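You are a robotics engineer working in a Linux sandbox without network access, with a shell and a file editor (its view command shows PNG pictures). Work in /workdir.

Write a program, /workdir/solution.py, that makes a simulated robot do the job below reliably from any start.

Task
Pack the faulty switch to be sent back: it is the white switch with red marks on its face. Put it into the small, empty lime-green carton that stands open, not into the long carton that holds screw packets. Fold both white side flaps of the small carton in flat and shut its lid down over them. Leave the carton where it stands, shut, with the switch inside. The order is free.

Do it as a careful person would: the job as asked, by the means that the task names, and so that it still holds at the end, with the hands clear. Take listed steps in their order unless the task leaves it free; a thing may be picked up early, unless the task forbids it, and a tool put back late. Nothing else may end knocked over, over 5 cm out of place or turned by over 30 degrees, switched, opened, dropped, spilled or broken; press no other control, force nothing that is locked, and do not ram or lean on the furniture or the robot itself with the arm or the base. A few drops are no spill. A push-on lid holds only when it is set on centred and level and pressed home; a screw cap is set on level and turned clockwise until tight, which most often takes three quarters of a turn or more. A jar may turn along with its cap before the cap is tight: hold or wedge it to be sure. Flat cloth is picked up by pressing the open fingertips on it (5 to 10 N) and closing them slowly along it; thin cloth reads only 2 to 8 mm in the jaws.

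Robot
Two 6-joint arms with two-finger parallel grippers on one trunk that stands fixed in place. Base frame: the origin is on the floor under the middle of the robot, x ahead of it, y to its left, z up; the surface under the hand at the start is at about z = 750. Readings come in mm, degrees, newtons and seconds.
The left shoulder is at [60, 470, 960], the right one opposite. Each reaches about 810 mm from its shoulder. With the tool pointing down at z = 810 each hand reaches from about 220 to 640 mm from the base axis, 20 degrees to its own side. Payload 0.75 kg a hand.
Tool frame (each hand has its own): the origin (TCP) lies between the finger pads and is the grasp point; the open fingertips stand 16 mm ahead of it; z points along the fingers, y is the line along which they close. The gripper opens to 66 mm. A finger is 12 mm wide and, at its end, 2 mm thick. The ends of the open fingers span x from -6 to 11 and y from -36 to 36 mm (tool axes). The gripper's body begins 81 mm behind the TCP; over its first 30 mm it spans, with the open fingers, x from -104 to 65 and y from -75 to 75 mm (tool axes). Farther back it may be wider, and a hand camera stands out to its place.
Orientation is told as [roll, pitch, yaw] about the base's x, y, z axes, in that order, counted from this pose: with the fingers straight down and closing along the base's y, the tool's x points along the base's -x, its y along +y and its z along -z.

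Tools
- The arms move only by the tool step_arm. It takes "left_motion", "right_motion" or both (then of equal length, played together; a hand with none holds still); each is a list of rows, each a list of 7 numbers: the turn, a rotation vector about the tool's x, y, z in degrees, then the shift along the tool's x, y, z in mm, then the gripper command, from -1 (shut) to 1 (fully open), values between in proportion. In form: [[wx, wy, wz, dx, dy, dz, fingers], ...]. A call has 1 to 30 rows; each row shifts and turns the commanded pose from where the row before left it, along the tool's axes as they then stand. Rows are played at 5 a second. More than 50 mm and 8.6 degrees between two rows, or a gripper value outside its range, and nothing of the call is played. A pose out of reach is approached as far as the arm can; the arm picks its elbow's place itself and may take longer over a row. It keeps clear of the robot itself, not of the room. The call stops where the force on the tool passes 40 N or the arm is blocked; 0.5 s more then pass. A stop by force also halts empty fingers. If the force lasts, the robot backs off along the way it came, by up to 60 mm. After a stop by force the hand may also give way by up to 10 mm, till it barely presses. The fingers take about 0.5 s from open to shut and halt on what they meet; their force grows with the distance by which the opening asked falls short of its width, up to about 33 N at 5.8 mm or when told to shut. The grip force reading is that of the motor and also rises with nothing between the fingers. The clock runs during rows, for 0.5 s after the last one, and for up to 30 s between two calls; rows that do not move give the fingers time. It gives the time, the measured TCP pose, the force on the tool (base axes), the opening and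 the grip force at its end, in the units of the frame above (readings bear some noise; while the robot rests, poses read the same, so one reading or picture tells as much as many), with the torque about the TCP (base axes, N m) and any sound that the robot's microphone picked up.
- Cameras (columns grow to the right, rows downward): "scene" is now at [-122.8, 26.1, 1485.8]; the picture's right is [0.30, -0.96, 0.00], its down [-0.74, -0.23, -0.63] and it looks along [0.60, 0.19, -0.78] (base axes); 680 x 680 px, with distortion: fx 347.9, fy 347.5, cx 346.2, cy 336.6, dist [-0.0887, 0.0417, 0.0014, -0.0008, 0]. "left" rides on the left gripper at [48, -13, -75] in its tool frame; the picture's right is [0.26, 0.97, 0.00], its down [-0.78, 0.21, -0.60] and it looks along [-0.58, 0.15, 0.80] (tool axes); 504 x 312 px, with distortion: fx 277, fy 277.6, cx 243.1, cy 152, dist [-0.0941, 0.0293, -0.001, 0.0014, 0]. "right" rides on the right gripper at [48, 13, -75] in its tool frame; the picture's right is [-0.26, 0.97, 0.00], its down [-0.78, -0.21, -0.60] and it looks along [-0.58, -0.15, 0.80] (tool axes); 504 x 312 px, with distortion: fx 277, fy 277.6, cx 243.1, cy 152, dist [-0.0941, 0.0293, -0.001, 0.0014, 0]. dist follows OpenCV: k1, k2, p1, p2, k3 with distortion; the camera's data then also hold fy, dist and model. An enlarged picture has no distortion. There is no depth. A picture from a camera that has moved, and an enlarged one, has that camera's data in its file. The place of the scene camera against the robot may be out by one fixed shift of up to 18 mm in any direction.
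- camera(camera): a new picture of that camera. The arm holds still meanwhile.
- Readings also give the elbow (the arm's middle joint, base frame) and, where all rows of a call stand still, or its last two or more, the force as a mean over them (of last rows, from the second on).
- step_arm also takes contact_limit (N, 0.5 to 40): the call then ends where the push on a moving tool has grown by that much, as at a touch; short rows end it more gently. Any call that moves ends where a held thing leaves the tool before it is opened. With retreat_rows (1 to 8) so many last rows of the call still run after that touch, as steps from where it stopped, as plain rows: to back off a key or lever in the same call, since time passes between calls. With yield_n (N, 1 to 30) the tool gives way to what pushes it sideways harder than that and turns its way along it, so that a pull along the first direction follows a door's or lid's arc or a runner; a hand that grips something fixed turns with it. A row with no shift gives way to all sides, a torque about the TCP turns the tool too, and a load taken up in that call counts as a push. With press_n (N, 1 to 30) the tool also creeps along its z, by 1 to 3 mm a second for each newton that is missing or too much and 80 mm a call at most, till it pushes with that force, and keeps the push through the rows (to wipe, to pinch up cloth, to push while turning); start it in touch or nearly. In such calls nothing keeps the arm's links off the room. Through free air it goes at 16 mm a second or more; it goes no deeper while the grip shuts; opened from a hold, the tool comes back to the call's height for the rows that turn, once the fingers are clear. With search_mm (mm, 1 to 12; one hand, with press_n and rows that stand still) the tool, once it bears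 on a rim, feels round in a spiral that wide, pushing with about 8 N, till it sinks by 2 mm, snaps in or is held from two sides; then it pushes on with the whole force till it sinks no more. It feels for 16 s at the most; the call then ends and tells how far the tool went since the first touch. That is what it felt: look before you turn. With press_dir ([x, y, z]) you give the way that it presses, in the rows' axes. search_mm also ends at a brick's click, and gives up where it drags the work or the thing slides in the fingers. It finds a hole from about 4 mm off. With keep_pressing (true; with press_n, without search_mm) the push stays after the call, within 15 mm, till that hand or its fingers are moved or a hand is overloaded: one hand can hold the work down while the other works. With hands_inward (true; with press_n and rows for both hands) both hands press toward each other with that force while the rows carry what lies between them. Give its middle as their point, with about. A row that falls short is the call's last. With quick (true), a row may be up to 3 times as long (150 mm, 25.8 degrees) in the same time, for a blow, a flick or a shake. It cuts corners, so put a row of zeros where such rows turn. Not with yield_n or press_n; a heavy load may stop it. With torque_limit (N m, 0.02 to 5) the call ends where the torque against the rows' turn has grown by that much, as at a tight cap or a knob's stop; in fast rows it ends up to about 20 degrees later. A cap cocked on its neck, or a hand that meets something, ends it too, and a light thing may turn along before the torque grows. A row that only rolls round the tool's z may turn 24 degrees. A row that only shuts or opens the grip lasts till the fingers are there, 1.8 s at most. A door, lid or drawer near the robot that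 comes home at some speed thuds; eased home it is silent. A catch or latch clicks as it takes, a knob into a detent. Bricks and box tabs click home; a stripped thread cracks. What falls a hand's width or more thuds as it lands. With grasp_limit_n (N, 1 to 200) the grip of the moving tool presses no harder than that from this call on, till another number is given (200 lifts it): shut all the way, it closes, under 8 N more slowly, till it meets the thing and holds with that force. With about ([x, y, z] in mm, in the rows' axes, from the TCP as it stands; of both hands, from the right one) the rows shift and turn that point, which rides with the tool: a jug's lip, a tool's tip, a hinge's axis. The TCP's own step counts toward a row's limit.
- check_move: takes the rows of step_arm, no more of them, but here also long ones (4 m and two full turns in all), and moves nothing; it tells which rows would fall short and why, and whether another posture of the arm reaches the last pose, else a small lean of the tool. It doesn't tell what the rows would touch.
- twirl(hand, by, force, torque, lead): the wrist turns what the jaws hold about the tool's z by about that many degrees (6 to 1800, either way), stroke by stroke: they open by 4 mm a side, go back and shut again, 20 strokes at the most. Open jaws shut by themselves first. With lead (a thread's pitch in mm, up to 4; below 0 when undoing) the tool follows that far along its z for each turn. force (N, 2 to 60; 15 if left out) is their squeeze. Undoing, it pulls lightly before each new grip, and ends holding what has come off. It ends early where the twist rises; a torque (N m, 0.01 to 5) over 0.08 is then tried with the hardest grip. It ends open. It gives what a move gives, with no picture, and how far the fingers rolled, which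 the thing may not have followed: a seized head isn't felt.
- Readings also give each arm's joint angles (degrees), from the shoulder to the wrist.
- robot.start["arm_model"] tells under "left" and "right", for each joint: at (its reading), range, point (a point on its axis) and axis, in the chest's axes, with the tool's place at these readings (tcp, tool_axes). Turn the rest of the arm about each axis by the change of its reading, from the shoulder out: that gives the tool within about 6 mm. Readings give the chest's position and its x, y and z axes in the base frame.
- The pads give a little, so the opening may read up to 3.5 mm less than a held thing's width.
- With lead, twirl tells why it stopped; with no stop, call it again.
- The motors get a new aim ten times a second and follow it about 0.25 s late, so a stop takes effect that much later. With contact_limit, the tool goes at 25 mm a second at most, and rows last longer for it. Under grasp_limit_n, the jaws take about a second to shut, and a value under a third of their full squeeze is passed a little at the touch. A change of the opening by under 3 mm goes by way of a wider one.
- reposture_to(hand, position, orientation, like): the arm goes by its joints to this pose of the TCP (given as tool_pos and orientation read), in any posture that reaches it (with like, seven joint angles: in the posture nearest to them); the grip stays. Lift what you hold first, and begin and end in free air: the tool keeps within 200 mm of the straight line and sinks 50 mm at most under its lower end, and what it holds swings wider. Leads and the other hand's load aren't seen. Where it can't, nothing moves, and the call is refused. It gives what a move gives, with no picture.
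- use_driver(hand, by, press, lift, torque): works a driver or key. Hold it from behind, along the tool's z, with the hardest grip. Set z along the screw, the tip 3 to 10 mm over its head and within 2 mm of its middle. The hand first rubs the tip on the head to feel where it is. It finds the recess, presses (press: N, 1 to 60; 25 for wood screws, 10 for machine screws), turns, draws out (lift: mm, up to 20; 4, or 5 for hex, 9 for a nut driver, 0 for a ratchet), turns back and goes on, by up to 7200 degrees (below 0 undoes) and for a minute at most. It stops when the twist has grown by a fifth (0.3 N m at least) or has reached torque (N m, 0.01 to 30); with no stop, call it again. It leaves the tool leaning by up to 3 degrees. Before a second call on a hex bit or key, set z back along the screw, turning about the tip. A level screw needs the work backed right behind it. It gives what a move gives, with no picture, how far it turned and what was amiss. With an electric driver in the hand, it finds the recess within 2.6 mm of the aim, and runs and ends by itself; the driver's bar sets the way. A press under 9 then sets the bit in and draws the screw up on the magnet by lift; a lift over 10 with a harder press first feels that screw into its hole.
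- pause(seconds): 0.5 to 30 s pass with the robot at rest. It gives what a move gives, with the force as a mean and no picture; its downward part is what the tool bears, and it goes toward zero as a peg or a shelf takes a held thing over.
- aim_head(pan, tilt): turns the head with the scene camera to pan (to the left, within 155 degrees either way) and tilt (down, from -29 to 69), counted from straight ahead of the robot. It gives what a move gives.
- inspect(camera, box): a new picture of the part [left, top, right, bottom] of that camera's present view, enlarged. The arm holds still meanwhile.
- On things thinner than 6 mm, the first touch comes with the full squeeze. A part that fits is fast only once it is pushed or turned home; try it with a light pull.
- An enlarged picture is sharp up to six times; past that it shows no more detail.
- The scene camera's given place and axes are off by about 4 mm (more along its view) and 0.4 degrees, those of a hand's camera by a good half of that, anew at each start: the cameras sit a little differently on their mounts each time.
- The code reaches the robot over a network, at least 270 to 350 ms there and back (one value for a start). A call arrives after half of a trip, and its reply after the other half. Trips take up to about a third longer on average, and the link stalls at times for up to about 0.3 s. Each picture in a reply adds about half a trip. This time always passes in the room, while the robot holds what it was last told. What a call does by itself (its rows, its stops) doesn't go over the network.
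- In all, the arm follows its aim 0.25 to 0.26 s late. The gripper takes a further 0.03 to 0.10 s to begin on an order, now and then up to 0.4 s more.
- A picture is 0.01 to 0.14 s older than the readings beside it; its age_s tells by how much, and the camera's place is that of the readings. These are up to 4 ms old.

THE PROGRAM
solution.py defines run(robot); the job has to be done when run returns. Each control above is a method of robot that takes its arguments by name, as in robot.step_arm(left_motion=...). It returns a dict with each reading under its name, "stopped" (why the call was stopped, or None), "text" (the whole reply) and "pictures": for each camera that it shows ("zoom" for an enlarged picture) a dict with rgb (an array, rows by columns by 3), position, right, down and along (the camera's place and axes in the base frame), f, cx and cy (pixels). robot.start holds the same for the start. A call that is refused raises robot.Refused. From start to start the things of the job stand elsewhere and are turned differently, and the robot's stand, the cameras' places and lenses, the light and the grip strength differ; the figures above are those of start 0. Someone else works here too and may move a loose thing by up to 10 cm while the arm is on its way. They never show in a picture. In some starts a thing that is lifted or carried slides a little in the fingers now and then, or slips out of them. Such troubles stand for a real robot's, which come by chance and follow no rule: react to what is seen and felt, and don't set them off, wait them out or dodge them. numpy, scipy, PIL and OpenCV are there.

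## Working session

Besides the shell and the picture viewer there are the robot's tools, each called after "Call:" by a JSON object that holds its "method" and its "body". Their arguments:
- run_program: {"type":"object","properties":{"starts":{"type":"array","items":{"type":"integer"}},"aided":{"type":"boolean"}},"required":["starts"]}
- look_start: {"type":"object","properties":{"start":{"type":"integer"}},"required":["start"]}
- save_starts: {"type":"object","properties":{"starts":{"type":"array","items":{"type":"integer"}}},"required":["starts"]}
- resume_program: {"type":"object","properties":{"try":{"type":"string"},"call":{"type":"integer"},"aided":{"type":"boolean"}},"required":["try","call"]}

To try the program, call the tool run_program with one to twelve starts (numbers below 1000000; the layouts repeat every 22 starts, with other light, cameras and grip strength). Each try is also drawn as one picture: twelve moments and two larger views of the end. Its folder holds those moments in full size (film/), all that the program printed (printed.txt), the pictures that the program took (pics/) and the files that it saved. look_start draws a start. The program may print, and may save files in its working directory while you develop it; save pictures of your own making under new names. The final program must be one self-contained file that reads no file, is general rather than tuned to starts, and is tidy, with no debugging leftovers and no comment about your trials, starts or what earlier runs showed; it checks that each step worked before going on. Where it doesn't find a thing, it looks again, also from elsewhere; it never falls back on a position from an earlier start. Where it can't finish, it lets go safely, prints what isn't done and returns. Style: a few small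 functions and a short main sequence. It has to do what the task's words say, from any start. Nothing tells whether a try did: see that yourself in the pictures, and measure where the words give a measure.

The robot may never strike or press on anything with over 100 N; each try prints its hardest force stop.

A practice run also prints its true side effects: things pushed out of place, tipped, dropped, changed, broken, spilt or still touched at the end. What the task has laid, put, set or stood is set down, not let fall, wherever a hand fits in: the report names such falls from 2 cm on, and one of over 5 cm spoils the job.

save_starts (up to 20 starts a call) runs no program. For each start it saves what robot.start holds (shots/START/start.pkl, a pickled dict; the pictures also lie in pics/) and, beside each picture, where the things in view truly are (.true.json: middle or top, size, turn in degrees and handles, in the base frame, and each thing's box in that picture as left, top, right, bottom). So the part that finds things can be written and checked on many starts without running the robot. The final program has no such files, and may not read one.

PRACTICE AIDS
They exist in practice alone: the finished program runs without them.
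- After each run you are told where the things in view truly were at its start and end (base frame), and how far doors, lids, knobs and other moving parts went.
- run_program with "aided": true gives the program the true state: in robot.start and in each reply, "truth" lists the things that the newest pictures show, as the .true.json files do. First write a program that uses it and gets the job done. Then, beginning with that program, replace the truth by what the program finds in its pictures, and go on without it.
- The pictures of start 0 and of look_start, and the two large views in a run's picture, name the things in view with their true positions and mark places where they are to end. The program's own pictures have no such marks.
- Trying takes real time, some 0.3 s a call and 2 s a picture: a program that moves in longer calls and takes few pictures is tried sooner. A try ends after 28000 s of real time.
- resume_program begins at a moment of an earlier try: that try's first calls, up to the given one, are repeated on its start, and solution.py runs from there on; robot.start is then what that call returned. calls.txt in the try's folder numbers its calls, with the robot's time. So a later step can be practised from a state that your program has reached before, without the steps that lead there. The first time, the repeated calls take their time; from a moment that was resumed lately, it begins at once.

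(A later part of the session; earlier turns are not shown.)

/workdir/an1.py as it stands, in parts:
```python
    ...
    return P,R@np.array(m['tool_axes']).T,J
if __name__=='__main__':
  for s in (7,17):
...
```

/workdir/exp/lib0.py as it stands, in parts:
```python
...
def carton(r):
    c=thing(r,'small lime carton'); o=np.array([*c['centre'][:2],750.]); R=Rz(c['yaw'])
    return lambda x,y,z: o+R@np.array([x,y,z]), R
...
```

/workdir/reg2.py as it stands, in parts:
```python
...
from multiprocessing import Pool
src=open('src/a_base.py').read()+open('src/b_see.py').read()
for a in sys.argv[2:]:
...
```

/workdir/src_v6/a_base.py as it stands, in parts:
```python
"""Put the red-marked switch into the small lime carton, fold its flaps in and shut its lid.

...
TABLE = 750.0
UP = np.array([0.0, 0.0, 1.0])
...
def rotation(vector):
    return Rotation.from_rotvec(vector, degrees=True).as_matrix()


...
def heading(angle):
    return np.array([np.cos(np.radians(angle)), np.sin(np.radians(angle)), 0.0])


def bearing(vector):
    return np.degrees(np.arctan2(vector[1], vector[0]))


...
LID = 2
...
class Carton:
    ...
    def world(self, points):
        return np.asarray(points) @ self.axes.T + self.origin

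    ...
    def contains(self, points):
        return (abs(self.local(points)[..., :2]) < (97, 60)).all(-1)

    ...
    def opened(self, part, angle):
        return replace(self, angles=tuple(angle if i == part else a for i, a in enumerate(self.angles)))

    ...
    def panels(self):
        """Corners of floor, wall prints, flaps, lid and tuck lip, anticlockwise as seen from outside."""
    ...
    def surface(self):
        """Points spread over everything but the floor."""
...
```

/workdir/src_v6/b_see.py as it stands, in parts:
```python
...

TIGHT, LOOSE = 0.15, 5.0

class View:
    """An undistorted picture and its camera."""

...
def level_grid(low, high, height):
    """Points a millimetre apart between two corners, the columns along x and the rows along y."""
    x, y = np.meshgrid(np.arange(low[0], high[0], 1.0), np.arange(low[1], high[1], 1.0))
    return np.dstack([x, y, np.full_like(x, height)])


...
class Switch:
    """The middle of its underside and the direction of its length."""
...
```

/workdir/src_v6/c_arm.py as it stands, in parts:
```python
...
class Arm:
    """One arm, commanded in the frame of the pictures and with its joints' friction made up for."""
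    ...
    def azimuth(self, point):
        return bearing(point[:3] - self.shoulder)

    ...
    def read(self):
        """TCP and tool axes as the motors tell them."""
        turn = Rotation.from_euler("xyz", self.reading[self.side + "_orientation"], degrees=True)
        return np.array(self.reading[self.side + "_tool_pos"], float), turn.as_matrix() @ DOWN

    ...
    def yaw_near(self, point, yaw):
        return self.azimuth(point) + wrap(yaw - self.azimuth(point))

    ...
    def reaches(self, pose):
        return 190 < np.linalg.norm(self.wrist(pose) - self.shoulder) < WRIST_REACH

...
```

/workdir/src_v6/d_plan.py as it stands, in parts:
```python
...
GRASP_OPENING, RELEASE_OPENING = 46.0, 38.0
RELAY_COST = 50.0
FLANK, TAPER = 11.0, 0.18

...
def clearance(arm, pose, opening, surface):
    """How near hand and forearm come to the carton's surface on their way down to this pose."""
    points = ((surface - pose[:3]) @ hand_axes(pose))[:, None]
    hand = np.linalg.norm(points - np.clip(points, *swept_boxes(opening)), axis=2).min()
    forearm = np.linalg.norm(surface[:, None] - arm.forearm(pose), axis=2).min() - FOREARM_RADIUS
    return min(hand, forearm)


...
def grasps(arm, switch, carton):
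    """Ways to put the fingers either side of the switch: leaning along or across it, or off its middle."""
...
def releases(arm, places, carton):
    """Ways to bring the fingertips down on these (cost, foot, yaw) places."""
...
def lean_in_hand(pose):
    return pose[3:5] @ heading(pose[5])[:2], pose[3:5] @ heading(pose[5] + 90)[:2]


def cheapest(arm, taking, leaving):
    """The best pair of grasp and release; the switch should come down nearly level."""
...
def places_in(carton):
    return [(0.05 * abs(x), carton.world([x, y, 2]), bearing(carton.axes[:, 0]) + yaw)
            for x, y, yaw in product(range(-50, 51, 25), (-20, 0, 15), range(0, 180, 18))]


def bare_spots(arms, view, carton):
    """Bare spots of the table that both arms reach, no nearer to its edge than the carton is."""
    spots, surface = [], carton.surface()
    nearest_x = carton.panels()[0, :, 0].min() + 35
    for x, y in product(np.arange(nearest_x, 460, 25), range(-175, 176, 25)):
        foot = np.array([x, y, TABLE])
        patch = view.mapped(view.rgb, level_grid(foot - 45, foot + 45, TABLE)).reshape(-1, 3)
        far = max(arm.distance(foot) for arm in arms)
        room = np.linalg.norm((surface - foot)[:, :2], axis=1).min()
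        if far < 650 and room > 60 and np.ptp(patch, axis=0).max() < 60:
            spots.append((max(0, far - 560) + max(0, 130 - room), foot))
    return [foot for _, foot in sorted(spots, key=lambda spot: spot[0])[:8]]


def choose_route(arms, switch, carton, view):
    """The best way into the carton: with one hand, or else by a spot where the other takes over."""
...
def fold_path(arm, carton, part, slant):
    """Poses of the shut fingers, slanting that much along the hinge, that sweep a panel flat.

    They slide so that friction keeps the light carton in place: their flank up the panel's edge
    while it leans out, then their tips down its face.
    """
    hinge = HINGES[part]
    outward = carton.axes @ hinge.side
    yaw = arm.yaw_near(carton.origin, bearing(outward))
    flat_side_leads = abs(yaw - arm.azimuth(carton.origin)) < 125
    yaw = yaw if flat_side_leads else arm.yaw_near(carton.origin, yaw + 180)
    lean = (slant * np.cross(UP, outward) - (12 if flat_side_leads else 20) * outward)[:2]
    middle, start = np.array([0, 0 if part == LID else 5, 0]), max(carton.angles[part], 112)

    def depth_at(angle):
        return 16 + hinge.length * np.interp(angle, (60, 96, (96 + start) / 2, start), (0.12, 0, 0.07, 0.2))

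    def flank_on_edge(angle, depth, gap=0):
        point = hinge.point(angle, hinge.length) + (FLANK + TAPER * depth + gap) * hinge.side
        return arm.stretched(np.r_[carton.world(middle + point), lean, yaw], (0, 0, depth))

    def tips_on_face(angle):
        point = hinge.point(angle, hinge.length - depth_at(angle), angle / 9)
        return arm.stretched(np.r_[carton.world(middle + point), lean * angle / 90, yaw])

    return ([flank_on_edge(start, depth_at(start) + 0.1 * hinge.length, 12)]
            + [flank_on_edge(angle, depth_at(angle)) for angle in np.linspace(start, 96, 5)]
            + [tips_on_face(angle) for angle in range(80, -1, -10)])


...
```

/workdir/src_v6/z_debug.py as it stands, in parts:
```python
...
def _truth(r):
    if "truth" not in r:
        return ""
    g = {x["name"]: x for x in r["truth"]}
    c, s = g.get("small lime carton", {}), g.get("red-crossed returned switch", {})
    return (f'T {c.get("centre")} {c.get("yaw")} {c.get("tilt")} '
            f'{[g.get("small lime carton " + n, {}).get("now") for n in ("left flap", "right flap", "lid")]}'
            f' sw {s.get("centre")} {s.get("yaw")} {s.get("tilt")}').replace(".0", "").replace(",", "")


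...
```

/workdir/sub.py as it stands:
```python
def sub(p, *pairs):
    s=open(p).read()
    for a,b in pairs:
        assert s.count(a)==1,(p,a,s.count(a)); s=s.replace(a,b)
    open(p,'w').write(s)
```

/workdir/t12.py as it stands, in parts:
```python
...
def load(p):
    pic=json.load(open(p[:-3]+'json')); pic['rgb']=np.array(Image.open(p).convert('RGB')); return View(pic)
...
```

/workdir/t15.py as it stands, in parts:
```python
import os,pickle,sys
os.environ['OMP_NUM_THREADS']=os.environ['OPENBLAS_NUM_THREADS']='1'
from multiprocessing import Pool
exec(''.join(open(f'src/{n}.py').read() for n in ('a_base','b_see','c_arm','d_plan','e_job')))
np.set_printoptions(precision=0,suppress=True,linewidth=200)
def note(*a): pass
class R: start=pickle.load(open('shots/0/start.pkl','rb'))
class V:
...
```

```bash
cd /workdir; J=/tmp/bash_jobs.1000/e85e84d062f5; ls $J; cat $J/rc 2>/dev/null; cat $J/stdout | tail -50; cat $J/stderr | tail; ps aux | grep t15 | head
```

```text
pid
rc
stderr
stdout
waiter
0
2
0 [385. -76.] 15 [-222. -327.] 134 292 28.6  [-20.  15.  -5.]
4 [436.  35.] -9 [-119. -332.] -36 270 49.9  [-20.  29. -20.]
11 [301.  30.] -143 [137. 110.] 298 37 140.0  [-12. -12. -12.]
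17 [ 419. -126.] -159 [145. 149.] 118 45 87.0  [ 18. -20. -12.]
21 [409.  79.] -104 [342. -54.] 278 199 58.2  [-12. -20.  17.]
26 [361. -92.] 24 [-102. -363.] -7 301 27.5  [-20.  12. -12.]
38 [418.  28.] 158 [-13. 174.] -311 30 inf flap first [  2. -20. -20.]
40 [400. 119.] -21 [  -8. -362.] 173 300 80.2  [-20.  15. -12.]
49 [340.  73.] 141 [-248.  217.] -316 165 162.0  [-12. -20. -12.]
50 [410. 183.] -163 [ -7. 209.] 216 65 128.2  [-11. -12.  -4.]
52 [382.  64.] -173 [165. 275.] 342 146 inf flap first [  2. -12. -20.]
70 [343. 133.] 116 [-374.   33.] -131 230 124.1  [-20. -20. -12.]
72 [393.   8.] -177 [ 30. 359.] 184 216 24.2  [ 14. -12. -20.]
79 [ 432. -167.] -28 [ -83. -215.] -107 153 29.8  [-12. -11.  13.]
90 [341. 114.] -173 [ 32. 336.] 38 192 133.8  [-11. -12.  -3.]
93 [443.  50.] 165 [  5. 339.] -325 196 inf flap first [ 16. -20.   6.]
96 [400. 138.] -163 [119. 264.] 229 121 121.8  [ -9. -12.   7.]
100 [418.  74.] 104 [-371.  255.] -69 293 inf flap first [-20. -20. -12.]
107 [387.  20.] -179 [-31. 275.] 27 132 23.6  [ 13. -20. -20.]
108 [421.  91.] 42 [-199.  -86.] -195 81 157.4  [-12. -12. -20.]
117 [ 424. -127.] -143 [242. 169.] 71 144 28.8  [ 24. -20. -12.]
122 [ 385. -135.] -56 [ 158. -125.] 85 86 39.1  [-12. -12.  16.]
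125 [421.  27.] 140 [ -0. 202.] -40 58 inf flap first [ -9. -20. -11.]
131 [427.  66.] -131 [254. 264.] 203 195 129.2 flap first [-12.  -9.  -9.]
133 [441.  36.] 130 [-200.  240.] -224 138 inf flap first [-12. -20. -12.]
134 [440.  32.] -164 [ 66. 207.] 271 63 inf flap first [  9. -12. -20.]
140 [390.  86.] -105 [322.  -2.] 127 177 104.7 flap first [-12. -20.  11.]
147 [443. 160.] -132 [311. 195.] 54 216 101.9  [-12. -12.  25.]
154 [376. 103.] 74 [-408.  -37.] -225 264 205.5  [ -5. -12. -20.]
158 [440. 158.] -146 [239. 263.] 321 183 93.9  [-12. -12.  22.]
159 [414.  65.] 130 [-266.  347.] -172 262 inf flap first [-12. -20. -12.]
160 [372.  71.] 128 [-268.  174.] -178 169 inf flap first [-12. -20. -12.]
161 [357. 133.] 86 [-307.   23.] -203 162 143.5  [ -7. -20. -20.]
169 [409. 129.] -111 [424.  21.] 45 280 138.4  [-12.  -9.  16.]
170 [410. 241.] -51 [183. -63.] 221 53 123.5  [-20.  -3. -12.]
174 [432. 183.] -28 [  -1. -181.] 42 119 28.2  [-20.  14. -12.]
180 [375. 107.] -161 [131. 144.] 171 31 98.7  [-11. -12.  14.]
181 [410.  71.] 162 [-107.  381.] -146 237 inf flap first [ 25. -20.  -4.]
200 no route 10 no fold 0

real	20m8.386s
user	38m41.071s
sys	0m0.240s
agent     7219  0.0  0.0   4320  2656 ?        S    01:47   0:00 grep t15
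```

```bash
cd /workdir && cat > t16.py <<'EOF'
import os,pickle,sys,time
os.environ['OMP_NUM_THREADS']=os.environ['OPENBLAS_NUM_THREADS']='1'
from multiprocessing import Pool
src=''.join(open(f'src/{n}.py').read() for n in ('a_base','b_see','c_arm','d_plan','e_job'))
for a in sys.argv[2:]:
    k,v=a.split('=>'); assert k in src,k; src=src.replace(k,v)
exec(src)
np.set_printoptions(precision=0,suppress=True,linewidth=200)
def note(*a): pass
class R: start=pickle.load(open('shots/0/start.pkl','rb'))
class V:
    rgb=None
    def mapped(s,i,g): return np.zeros(g.shape)
def layout(seed):
    r=np.random.default_rng(seed)
    while True:
        c=Carton(np.array([r.uniform(280,445),r.uniform(-200,260),TABLE]),rotation(r.uniform(0,360)*UP))
        s=Switch(np.array([r.uniform(250,485),c.origin[1]-r.uniform(125,430),TABLE]),r.uniform(-180,180))
        room=np.linalg.norm((c.surface()-s.foot)[:,:2],axis=1).min()
        if s.foot[1]>-490 and np.linalg.norm(s.foot-c.origin)>165 and room>30: return c,s
def one(seed):
    c,s=layout(seed)
    arms=[Arm(R,x) for x in ('right','left')]
    G=[grasps(a,s,c) for a in arms]; L=[releases(a,places_in(c),c) for a in arms]
    B=bare_spots(arms,V(),c)
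    return seed,c.origin[:2],round(bearing(c.axes[:,0])),s.foot[:2],round(s.yaw),'grasps',[len(g) for g in G],'rel',[len(g) for g in L],'direct',[round(cheapest(a,g,l).cost,1) for a,g,l in zip(arms,G,L)],'spots',[tuple(b[:2].round()) for b in B[:2]],len(B)
if __name__=='__main__':
  with Pool() as P:
    for x in P.imap(one,eval(sys.argv[1])): print(*x,flush=True)
EOF
time timeout 500 python3 t16.py '[38,52,93,100,125,133,134,159,160,181]' | sed 's/np.float64//g'
```

```text
38 [418.  28.] 158 [ 364. -138.] -154 grasps [2, 0] rel [0, 180] direct [inf, inf] spots [] 0
52 [382.  64.] -173 [ 252. -229.] 169 grasps [630, 0] rel [0, 169] direct [inf, inf] spots [] 0
93 [443.  50.] 165 [ 352. -277.] -160 grasps [315, 0] rel [0, 182] direct [inf, inf] spots [((440.0), (50.0))] 1
100 [418.  74.] 104 [ 260. -348.] 35 grasps [212, 0] rel [0, 202] direct [inf, inf] spots [] 0
125 [421.  27.] 140 [ 292. -129.] 101 grasps [114, 0] rel [0, 141] direct [inf, inf] spots [] 0
133 [441.  36.] 130 [ 385. -272.] -94 grasps [415, 0] rel [0, 153] direct [inf, inf] spots [] 0
134 [440.  32.] -164 [ 433. -185.] 107 grasps [148, 0] rel [0, 138] direct [inf, inf] spots [((412.0), (25.0))] 1
159 [414.  65.] 130 [ 318. -362.] -42 grasps [630, 0] rel [0, 208] direct [inf, inf] spots [] 0
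160 [372.  71.] 128 [ 401. -247.] -49 grasps [557, 0] rel [0, 211] direct [inf, inf] spots [((371.0), (75.0))] 1
181 [410.  71.] 162 [ 392. -324.] 16 grasps [315, 0] rel [0, 193] direct [inf, inf] spots [] 0
real	0m31.559s
user	1m0.037s
sys	0m0.167s
```

```bash
cd /workdir && cat > t17.py <<'EOF'
import sys
seeds=eval(sys.argv[1]); del sys.argv[1:]
sys.argv.append('[]')
from t16 import *
def one(seed):
    c,s=layout(seed); arm=Arm(R,'right'); out=[]
    for cc in (c,):
        surf=cc.surface(); best=[]
        for x,y in product((-60,-30,0,30,60),(-35,-20,0,20)):
            foot=cc.world([x,y,2])
            for size,way in product((5,10,15,20,25,30),range(-75,76,25)):
                lean=size*heading(arm.azimuth(foot)+way)
                if not arm.reaches(np.r_[foot+3*UP,lean[:2],0]): continue
                for yaw in range(0,360,20):
                    pose=np.r_[foot+3*UP,lean[:2],arm.yaw_near(foot,bearing(cc.axes[:,0])+yaw)]
                    if abs(pose[5]-arm.azimuth(pose))>155: continue
                    best.append((round(clearance(arm,pose,RELEASE_OPENING,surf),1),x,y,size,way,yaw,*np.round(lean_in_hand(pose))))
        best.sort(reverse=True); out.append(best[:2])
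    return seed,out
with Pool() as P:
    for x in P.imap(one,seeds): print(*x,flush=True)
EOF
time timeout 550 python3 t17.py '[38,52,93,100,125,133,134,159,160,181]' | sed 's/np.float64//g'
```

```text
38 [[((6.8), 30, -20, 10, 0, 300, (8.0), (-6.0)), ((6.2), -30, -20, 15, -25, 240, (15.0), (-3.0))]]
52 [[((8.8), 0, 0, 15, -50, 220, (12.0), (-9.0)), ((8.6), 0, 0, 15, -50, 240, (8.0), (-13.0))]]
93 [[((0.0), 60, 20, 30, -25, 340, (-11.0), (-28.0)), ((0.0), 60, 20, 30, -25, 320, (-1.0), (-30.0))]]
100 [[((5.1), 30, -20, 30, 25, 240, (-4.0), (30.0)), ((1.7), 30, -20, 30, 25, 280, (16.0), (26.0))]]
125 [[((5.8), 30, -20, 20, 50, 240, (1.0), (20.0)), ((5.7), 30, -20, 20, 50, 260, (8.0), (18.0))]]
133 [[((3.1), -30, -20, 15, 0, 300, (14.0), (-5.0)), ((2.4), -30, -20, 15, 0, 260, (14.0), (5.0))]]
134 [[((8.7), 30, 0, 5, -25, 320, (-3.0), (-4.0)), ((8.7), 30, 0, 5, -25, 140, (3.0), (4.0))]]
159 [[((0.0), 60, 20, 30, 50, 340, (30.0), (1.0)), ((0.0), 60, 20, 30, 50, 320, (28.0), (11.0))]]
160 [[((5.2), 30, -20, 30, 50, 280, (13.0), (27.0)), ((4.9), 30, -20, 20, 25, 240, (4.0), (20.0))]]
181 [[((0.0), 60, 20, 30, -50, 340, (-19.0), (-23.0)), ((0.0), 60, 20, 30, -50, 320, (-10.0), (-28.0))]]
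real	0m19.360s
user	0m36.491s
sys	0m0.094s
```

```bash
cd /workdir && cat > t18.py <<'EOF'
import sys
seeds=eval(sys.argv[1]); sys.argv[1]='[]'
from t16 import *
def one(seed):
    c,s=layout(seed); arms=[Arm(R,x) for x in ('right','left')]; t=time.time()
    rt=choose_route(arms,s,c,V())
    return seed,c.origin[:2],round(bearing(c.axes[:,0])),s.foot[:2],round(rt.cost,1),rt.arm and rt.arm.side,rt.grasp,rt.release,round(time.time()-t)
with Pool() as P:
    for x in P.imap(one,seeds): print(*x,flush=True)
EOF
time timeout 550 python3 t18.py '[38,52,93,100,125,133,134,159,160,181]' 'far < 650 and room > 60=>far < 700 and room > 50 and not carton.contains(foot)' 'range(-175, 176, 25)=>range(-240, 241, 20)' | sed 's/np.float64//g'
```

```text
38 [418.  28.] 158 [ 364. -138.] inf None None None 6
52 [382.  64.] -173 [ 252. -229.] inf None None None 9
93 [443.  50.] 165 [ 352. -277.] inf None None None 6
100 [418.  74.] 104 [ 260. -348.] inf None None None 6
125 [421.  27.] 140 [ 292. -129.] inf None None None 6
133 [441.  36.] 130 [ 385. -272.] inf None None None 5
134 [440.  32.] -164 [ 433. -185.] inf None None None 12
159 [414.  65.] 130 [ 318. -362.] 189.3 right [ 318. -362.  754.    0.    0.  -42.] [ 337. -160.  759.   13.   15.  -30.] 6
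160 [372.  71.] 128 [ 401. -247.] 174.4 right [ 401. -247.  754.    0.    0.  -49.] [ 296. -180.  756.    6.    8.  -30.] 9
181 [410.  71.] 162 [ 392. -324.] 185.4 right [ 392. -324.  754.    0.    0.   16.] [ 330. -140.  755.   -1.   10.    0.] 8
real	0m37.726s
user	1m11.548s
sys	0m0.086s
```

```bash
cd /workdir && cat > t19.py <<'EOF'
import sys
seeds=eval(sys.argv[1]); sys.argv[1]='[]'
from t16 import *
REAL={-8:((368,114,115),(399,-169,-154)),-18:((338,123,133),(273,-228,103)),-20:((340,50,112),(377,-164,77)),-15:((322,18,64),(387,-189,-110)),-9:((411,244,-165),(383,56,83))}
def one(seed):
    if seed<0:
        a,b=REAL[seed]; c=Carton(np.array([*a[:2],TABLE]),rotation(a[2]*UP)); s=Switch(np.array([*b[:2],TABLE]),b[2])
    else: c,s=layout(seed)
    arm=Arm(R,'right'); out=[]
    G=grasps(arm,s,c)
    for lid in (130,138,146,154):
        cc=c.opened(LID,lid); rt=cheapest(arm,G,releases(arm,places_in(cc),cc)); out.append(round(rt.cost,1))
    return seed,c.origin[:2],round(bearing(c.axes[:,0])),out
with Pool() as P:
    for x in P.imap(one,seeds): print(*x,flush=True)
EOF
time timeout 550 python3 t19.py '[38,52,93,100,125,133,134,159,160,181,-8,-18,-20,-15,-9]' | sed 's/np.float64//g'; grep -h "^routes" runs/023_start96/log.txt runs/023_start102/log.txt | sed 's/np.float64//g;s/array//g;s/  */ /g'
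```

```text
38 [418.  28.] 158 [inf, inf, inf, inf]
52 [382.  64.] -173 [inf, (58.6), (54.3), (46.0)]
93 [443.  50.] 165 [inf, inf, inf, inf]
100 [418.  74.] 104 [inf, inf, inf, inf]
125 [421.  27.] 140 [inf, inf, inf, (94.8)]
133 [441.  36.] 130 [inf, inf, inf, inf]
134 [440.  32.] -164 [inf, (78.8), (77.7), (77.7)]
159 [414.  65.] 130 [inf, inf, inf, inf]
160 [372.  71.] 128 [inf, inf, inf, inf]
181 [410.  71.] 162 [inf, inf, inf, inf]
-8 [368. 114.] 115 [inf, inf, inf, inf]
-18 [338. 123.] 133 [inf, inf, inf, inf]
-20 [340.  50.] 112 [(52.8), (46.2), (41.1), (34.9)]
-15 [322.  18.] 64 [(26.8), (20.0), (14.9), (4.9)]
-9 [411. 244.] -165 [inf, inf, inf, inf]
routes ((142.6), 'right', ([ 399., -163., 754., 0., 0., 26.]), ([ 302., -100., 759., -4., 20., -0.]))
routes ((83.1), 'left', ([ 310., -103., 754., 30., -3., 1.]), ([ 366., 121., 764., -8., -7., -154.])) ((157.6), 'right', ([ 310., -102., 754., 30., 1., 1.]), ([ 302., -100., 754., 29., 6., -0.]))
routes ((78.8), 'right', ([ 445., -156., 754., 0., 0., 12.]), ([267., 0., 753., 0., 0., 90.]))
routes ((26.8), 'left', ([272., 2., 754., 0., 0., -90.]), ([ 349., 253., 755., 0., 0., -129.]))
real	0m50.545s
user	1m34.649s
sys	0m0.069s
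```

```bash
cd /workdir && cat > t20.py <<'EOF'
import sys,glob,json
sys.argv[1:]=['[]']
from t16 import *
from PIL import Image
rows=[];prof=[]
for d in sorted(glob.glob('runs/02[23]_start*')):
    f=sorted(glob.glob(d+'/pics/*scene.png'))
    for p in f:
        j=json.load(open(p[:-4]+'.json'))
        if abs(j['along'][1])<0.02: break
    j['rgb']=np.array(Image.open(p).convert('RGB')); v=View(j)
    m=v.mapped(v.rgb,level_grid((100,-300),(480,300),TABLE)); pr=np.median(m,0)
    rows.append(np.hstack([m[::8],]).astype(np.uint8)); prof.append(pr)
    print(d[-3:],pr[60:200:10].mean(1).round().astype(int), (pr[60:200:10,0]-pr[60:200:10,2]).round().astype(int))
im=np.vstack(rows); Image.fromarray(np.clip(im*1.6,0,255).astype(np.uint8)).resize((760,len(im))).save('/tmp/edge.png')
EOF
python3 t20.py
```

```text
t88 [84 85 86 87 87 79 78 79 80 82 86 84 84 90] [ 5  4  5  5  5  7 25 25 24 26 31 28 23 25]
t89 [82 83 85 85 85 54 82 79 80 83 84 84 81 80] [ 2  2  2  2  2  7 24 22 22 25 27 25 22 20]
t90 [73 73 73 73 72 71 64 73 72 72 74 74 75 76] [ 3  3  4  4  4  4 17 23 21 20 26 24 24 23]
t91 [ 91  92  93  93  94  94  94  90  60  42  48  57  90 100] [10 10 10  9 10 11 10 16 15 14 19 22 42 39]
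t92 [ 70  71  73  75  78  73 109  51  49  47  49  82  91  90] [-2 -2 -2 -2 -2  1  8  6  7 10 13 17 21 20]
t93 [72 69 66 64 62 60 60 59 62 59 64 72 72 75] [ 1  1  1  0  0  1  1  1 14 17 16 20 19 20]
t94 [74 74 74 75 75 74 68 68 70 72 78 87 89 88] [ 2  1  2  2  2  2  4 21 21 19 23 27 25 22]
t95 [89 89 88 88 88 90 84 73 75 76 81 93 95 97] [ 2  2  2  2  2  2  1  4 19 20 20 30 30 24]
100 [76 76 77 78 79 80 94 63 46 35 42 52 79 79] [ 2  2  2  2  2  3 10 10 11 12 13 19 26 21]
101 [86 88 88 90 90 91 97 64 51 37 44 51 87 85] [-1 -1 -1 -1 -1 -1  5  6  9 10 11 14 19 19]
102 [62 63 63 64 65 53 61 62 64 65 70 71 71 70] [ 6  7  6  7  6 11 23 24 23 24 29 27 25 24]
t96 [63 62 62 61 59 56 41 59 59 60 63 66 67 69] [-2 -3 -2 -2 -2 -2  7 15 14 13 17 19 15 14]
t97 [76 77 77 78 80 79 77 83 49 36 41 44 84 84] [-1 -1  0  0 -1 -1  2  8  8  9 12 14 23 22]
t98 [69 70 71 71 71 70 54 66 64 65 69 71 70 76] [ 3  3  3  3  3  3  7 20 19 19 24 24 22 22]
t99 [79 79 79 80 80 80 80 78 69 71 77 80 81 86] [ 3  3  4  3  3  3  3  5 20 22 24 26 28 32]
```

View /tmp/edge.png

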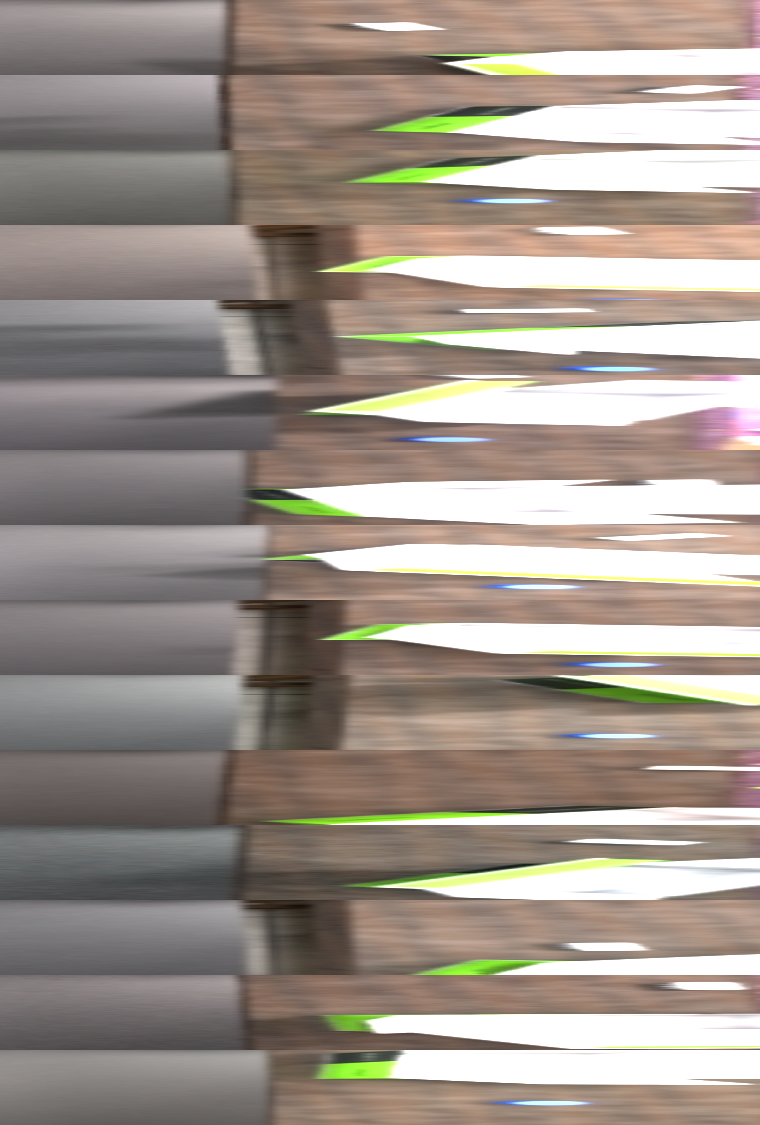

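```bash
cd /workdir && cat > t18.py <<'EOF'
import sys,glob,json
seeds=eval(sys.argv[1]); sys.argv[1]='[]'
from t16 import *
def real(s):
    T=[]
    for f in glob.glob(f'shots/{s}/pics/*.true.json'):
        d=json.load(open(f)); T+= d if isinstance(d,list) else d.get('things',[])
    g={x['name']:x for x in T}; c=g['small lime carton']; w=g['red-crossed returned switch']
    return Carton(np.array([*c['centre'][:2],TABLE]),rotation(c['yaw']*UP)),Switch(np.array([*w['centre'][:2],TABLE]),w['yaw'])
def one(seed):
    c,s=real(int(seed)) if isinstance(seed,str) else layout(seed); arms=[Arm(R,x) for x in ('right','left')]; t=time.time()
    rt=choose_route(arms,s,c,V())
    return repr(seed),c.origin[:2],round(bearing(c.axes[:,0])),s.foot[:2],round(rt.cost,1),rt.arm and rt.arm.side,rt.grasp,rt.release,round(time.time()-t)
with Pool() as P:
    for x in P.imap(one,seeds): print(*x,flush=True)
EOF
time timeout 560 python3 t18.py '[38,52,93,100,125,133,134,159,160,181,"8","14","18","16","20","6","0","9"]' 'far < 650 and room > 60=>far < 700 and room > 55 and not carton.contains(foot)' 'range(-175, 176, 25)=>range(-225, 226, 25)' 'carton.panels()[0, :, 0].min() + 35=>min(carton.panels()[0, :, 0].min() + 45, 305)' | sed 's/np.float64//g'
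```

```text
38 [418.  28.] 158 [ 364. -138.] inf None None None 9
52 [382.  64.] -173 [ 252. -229.] 207.9 right [ 250. -228.  754.  -10.    2.  -11.] [ 305. -150.  757.   -3.   20.  -30.] 11
93 [443.  50.] 165 [ 352. -277.] 149.4 right [ 352. -277.  754.    0.    0.   20.] [ 305. -150.  756.    6.    8.  -30.] 10
100 [418.  74.] 104 [ 260. -348.] 153.4 right [ 260. -348.  754.    0.    0.   35.] [ 305. -125.  758.   -3.   20.    0.] 9
125 [421.  27.] 140 [ 292. -129.] 210.8 right [ 291. -122.  754.   -7.   34.  -79.] [ 305. -150.  761.   30.    4.  150.] 6
133 [441.  36.] 130 [ 385. -272.] 130.3 right [ 385. -272.  754.    0.    0.   86.] [ 305. -150.  756.    6.    8.  -30.] 7
134 [440.  32.] -164 [ 433. -185.] 166.1 right [ 432. -180.  754.   -9.   29.  -73.] [ 305. -125.  754.   30.    5.  180.] 22
159 [414.  65.] 130 [ 318. -362.] 135.2 right [ 318. -362.  754.    0.    0.  -42.] [ 305. -150.  756.    6.    8.  -30.] 9
160 [372.  71.] 128 [ 401. -247.] 187.9 right [ 401. -247.  754.    0.    0.  -49.] [ 305. -150.  758.   12.   16.  -30.] 9
181 [410.  71.] 162 [ 392. -324.] 163.3 right [ 392. -324.  754.    0.    0.   16.] [ 305. -150.  756.    6.    8.  -30.] 9
'8' [368. 114.] 115 [ 399. -169.] 147.5 right [ 399. -169.  754.    0.    0.   26.] [ 305. -125.  756.   -2.   10.    0.] 14
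'14' [355. 253.] -39 [ 447. -154.] 79.0 right [ 447. -154.  754.    0.    0.   11.] [283.   0. 753.   0.   0.  90.] 29
'18' [338. 123.] 133 [ 273. -228.] 119.6 right [ 273. -228.  754.    0.    0.  103.] [ 269. -150.  753.    0.    0.  -30.] 14
'16' [300. 152.] -86 [349. -99.] 97.0 right [350. -97. 754.   5.   9.  60.] [ 276. -100.  754.   -3.   10.  120.] 21
'20' [340.  50.] 112 [ 377. -164.] 52.8 right [ 378. -160.  754.    4.   19. -103.] [340.  50. 762.  -9.   5.  22.] 10
'6' [284. 105.] -101 [420. -26.] 102.9 right [418. -22. 754.  -9.  21.  83.] [284. 105. 761.   9.   4. -11.] 15
'0' [394. 218.] 76 [292. -86.] 30.2 left [292. -87. 754.  -1.  -5.  73.] [388. 194. 757.  -6.  -8. -14.] 6
'9' [411. 244.] -165 [383.  56.] 107.2 left [386.  63. 754.  16.  33. -97.] [415. 230. 761.   4. -20. 105.] 21
real	2m3.482s
user	3m49.117s
sys	0m0.109s
```

```bash
cd /workdir && python3 - <<'EOF'
from sub import sub
sub('src/d_plan.py',
 ('far < 650 and room > 60 and np.ptp(patch, axis=0).max() < 60:','far < 700 and room > 55 and not carton.contains(foot) and np.ptp(patch, axis=0).max() < 60:'),
 ('range(-175, 176, 25)','range(-225, 226, 25)'),
 ('carton.panels()[0, :, 0].min() + 35','min(carton.panels()[0, :, 0].min() + 45, CLEAR_OF_EDGE_X)'),
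 ('RELAY_COST = 50.0\n','RELAY_COST, CLEAR_OF_EDGE_X = 50.0, 305.0\n'),
 ('that both arms reach, no nearer to its edge than the carton is.','that both arms reach, back from its near edge.'),
 ('0.1 * hinge.length, 12)]','0.1 * hinge.length, 16)]'))
sub('src/a_base.py',('TIGHT, LOOSE = 0.15, 5.0\n\nclass','TIGHT, LOOSE = 0.15, 5.0\n\n\nclass')) if 'TIGHT, LOOSE' in open('src/a_base.py').read() else sub('src/b_see.py',('TIGHT, LOOSE = 0.15, 5.0\n\nclass','TIGHT, LOOSE = 0.15, 5.0\n\n\nclass'))
EOF
./build.sh; tail -3 src/a_base.py; head -8 src/b_see.py; python3 -m pyflakes solution.py 2>&1 | head
```

```text
        return np.vstack(points)


# ---------------------------------------------------------------- seeing

TIGHT, LOOSE = 0.15, 5.0


class View:
    """An undistorted picture and its camera."""
python3.13: No module named pyflakes
```

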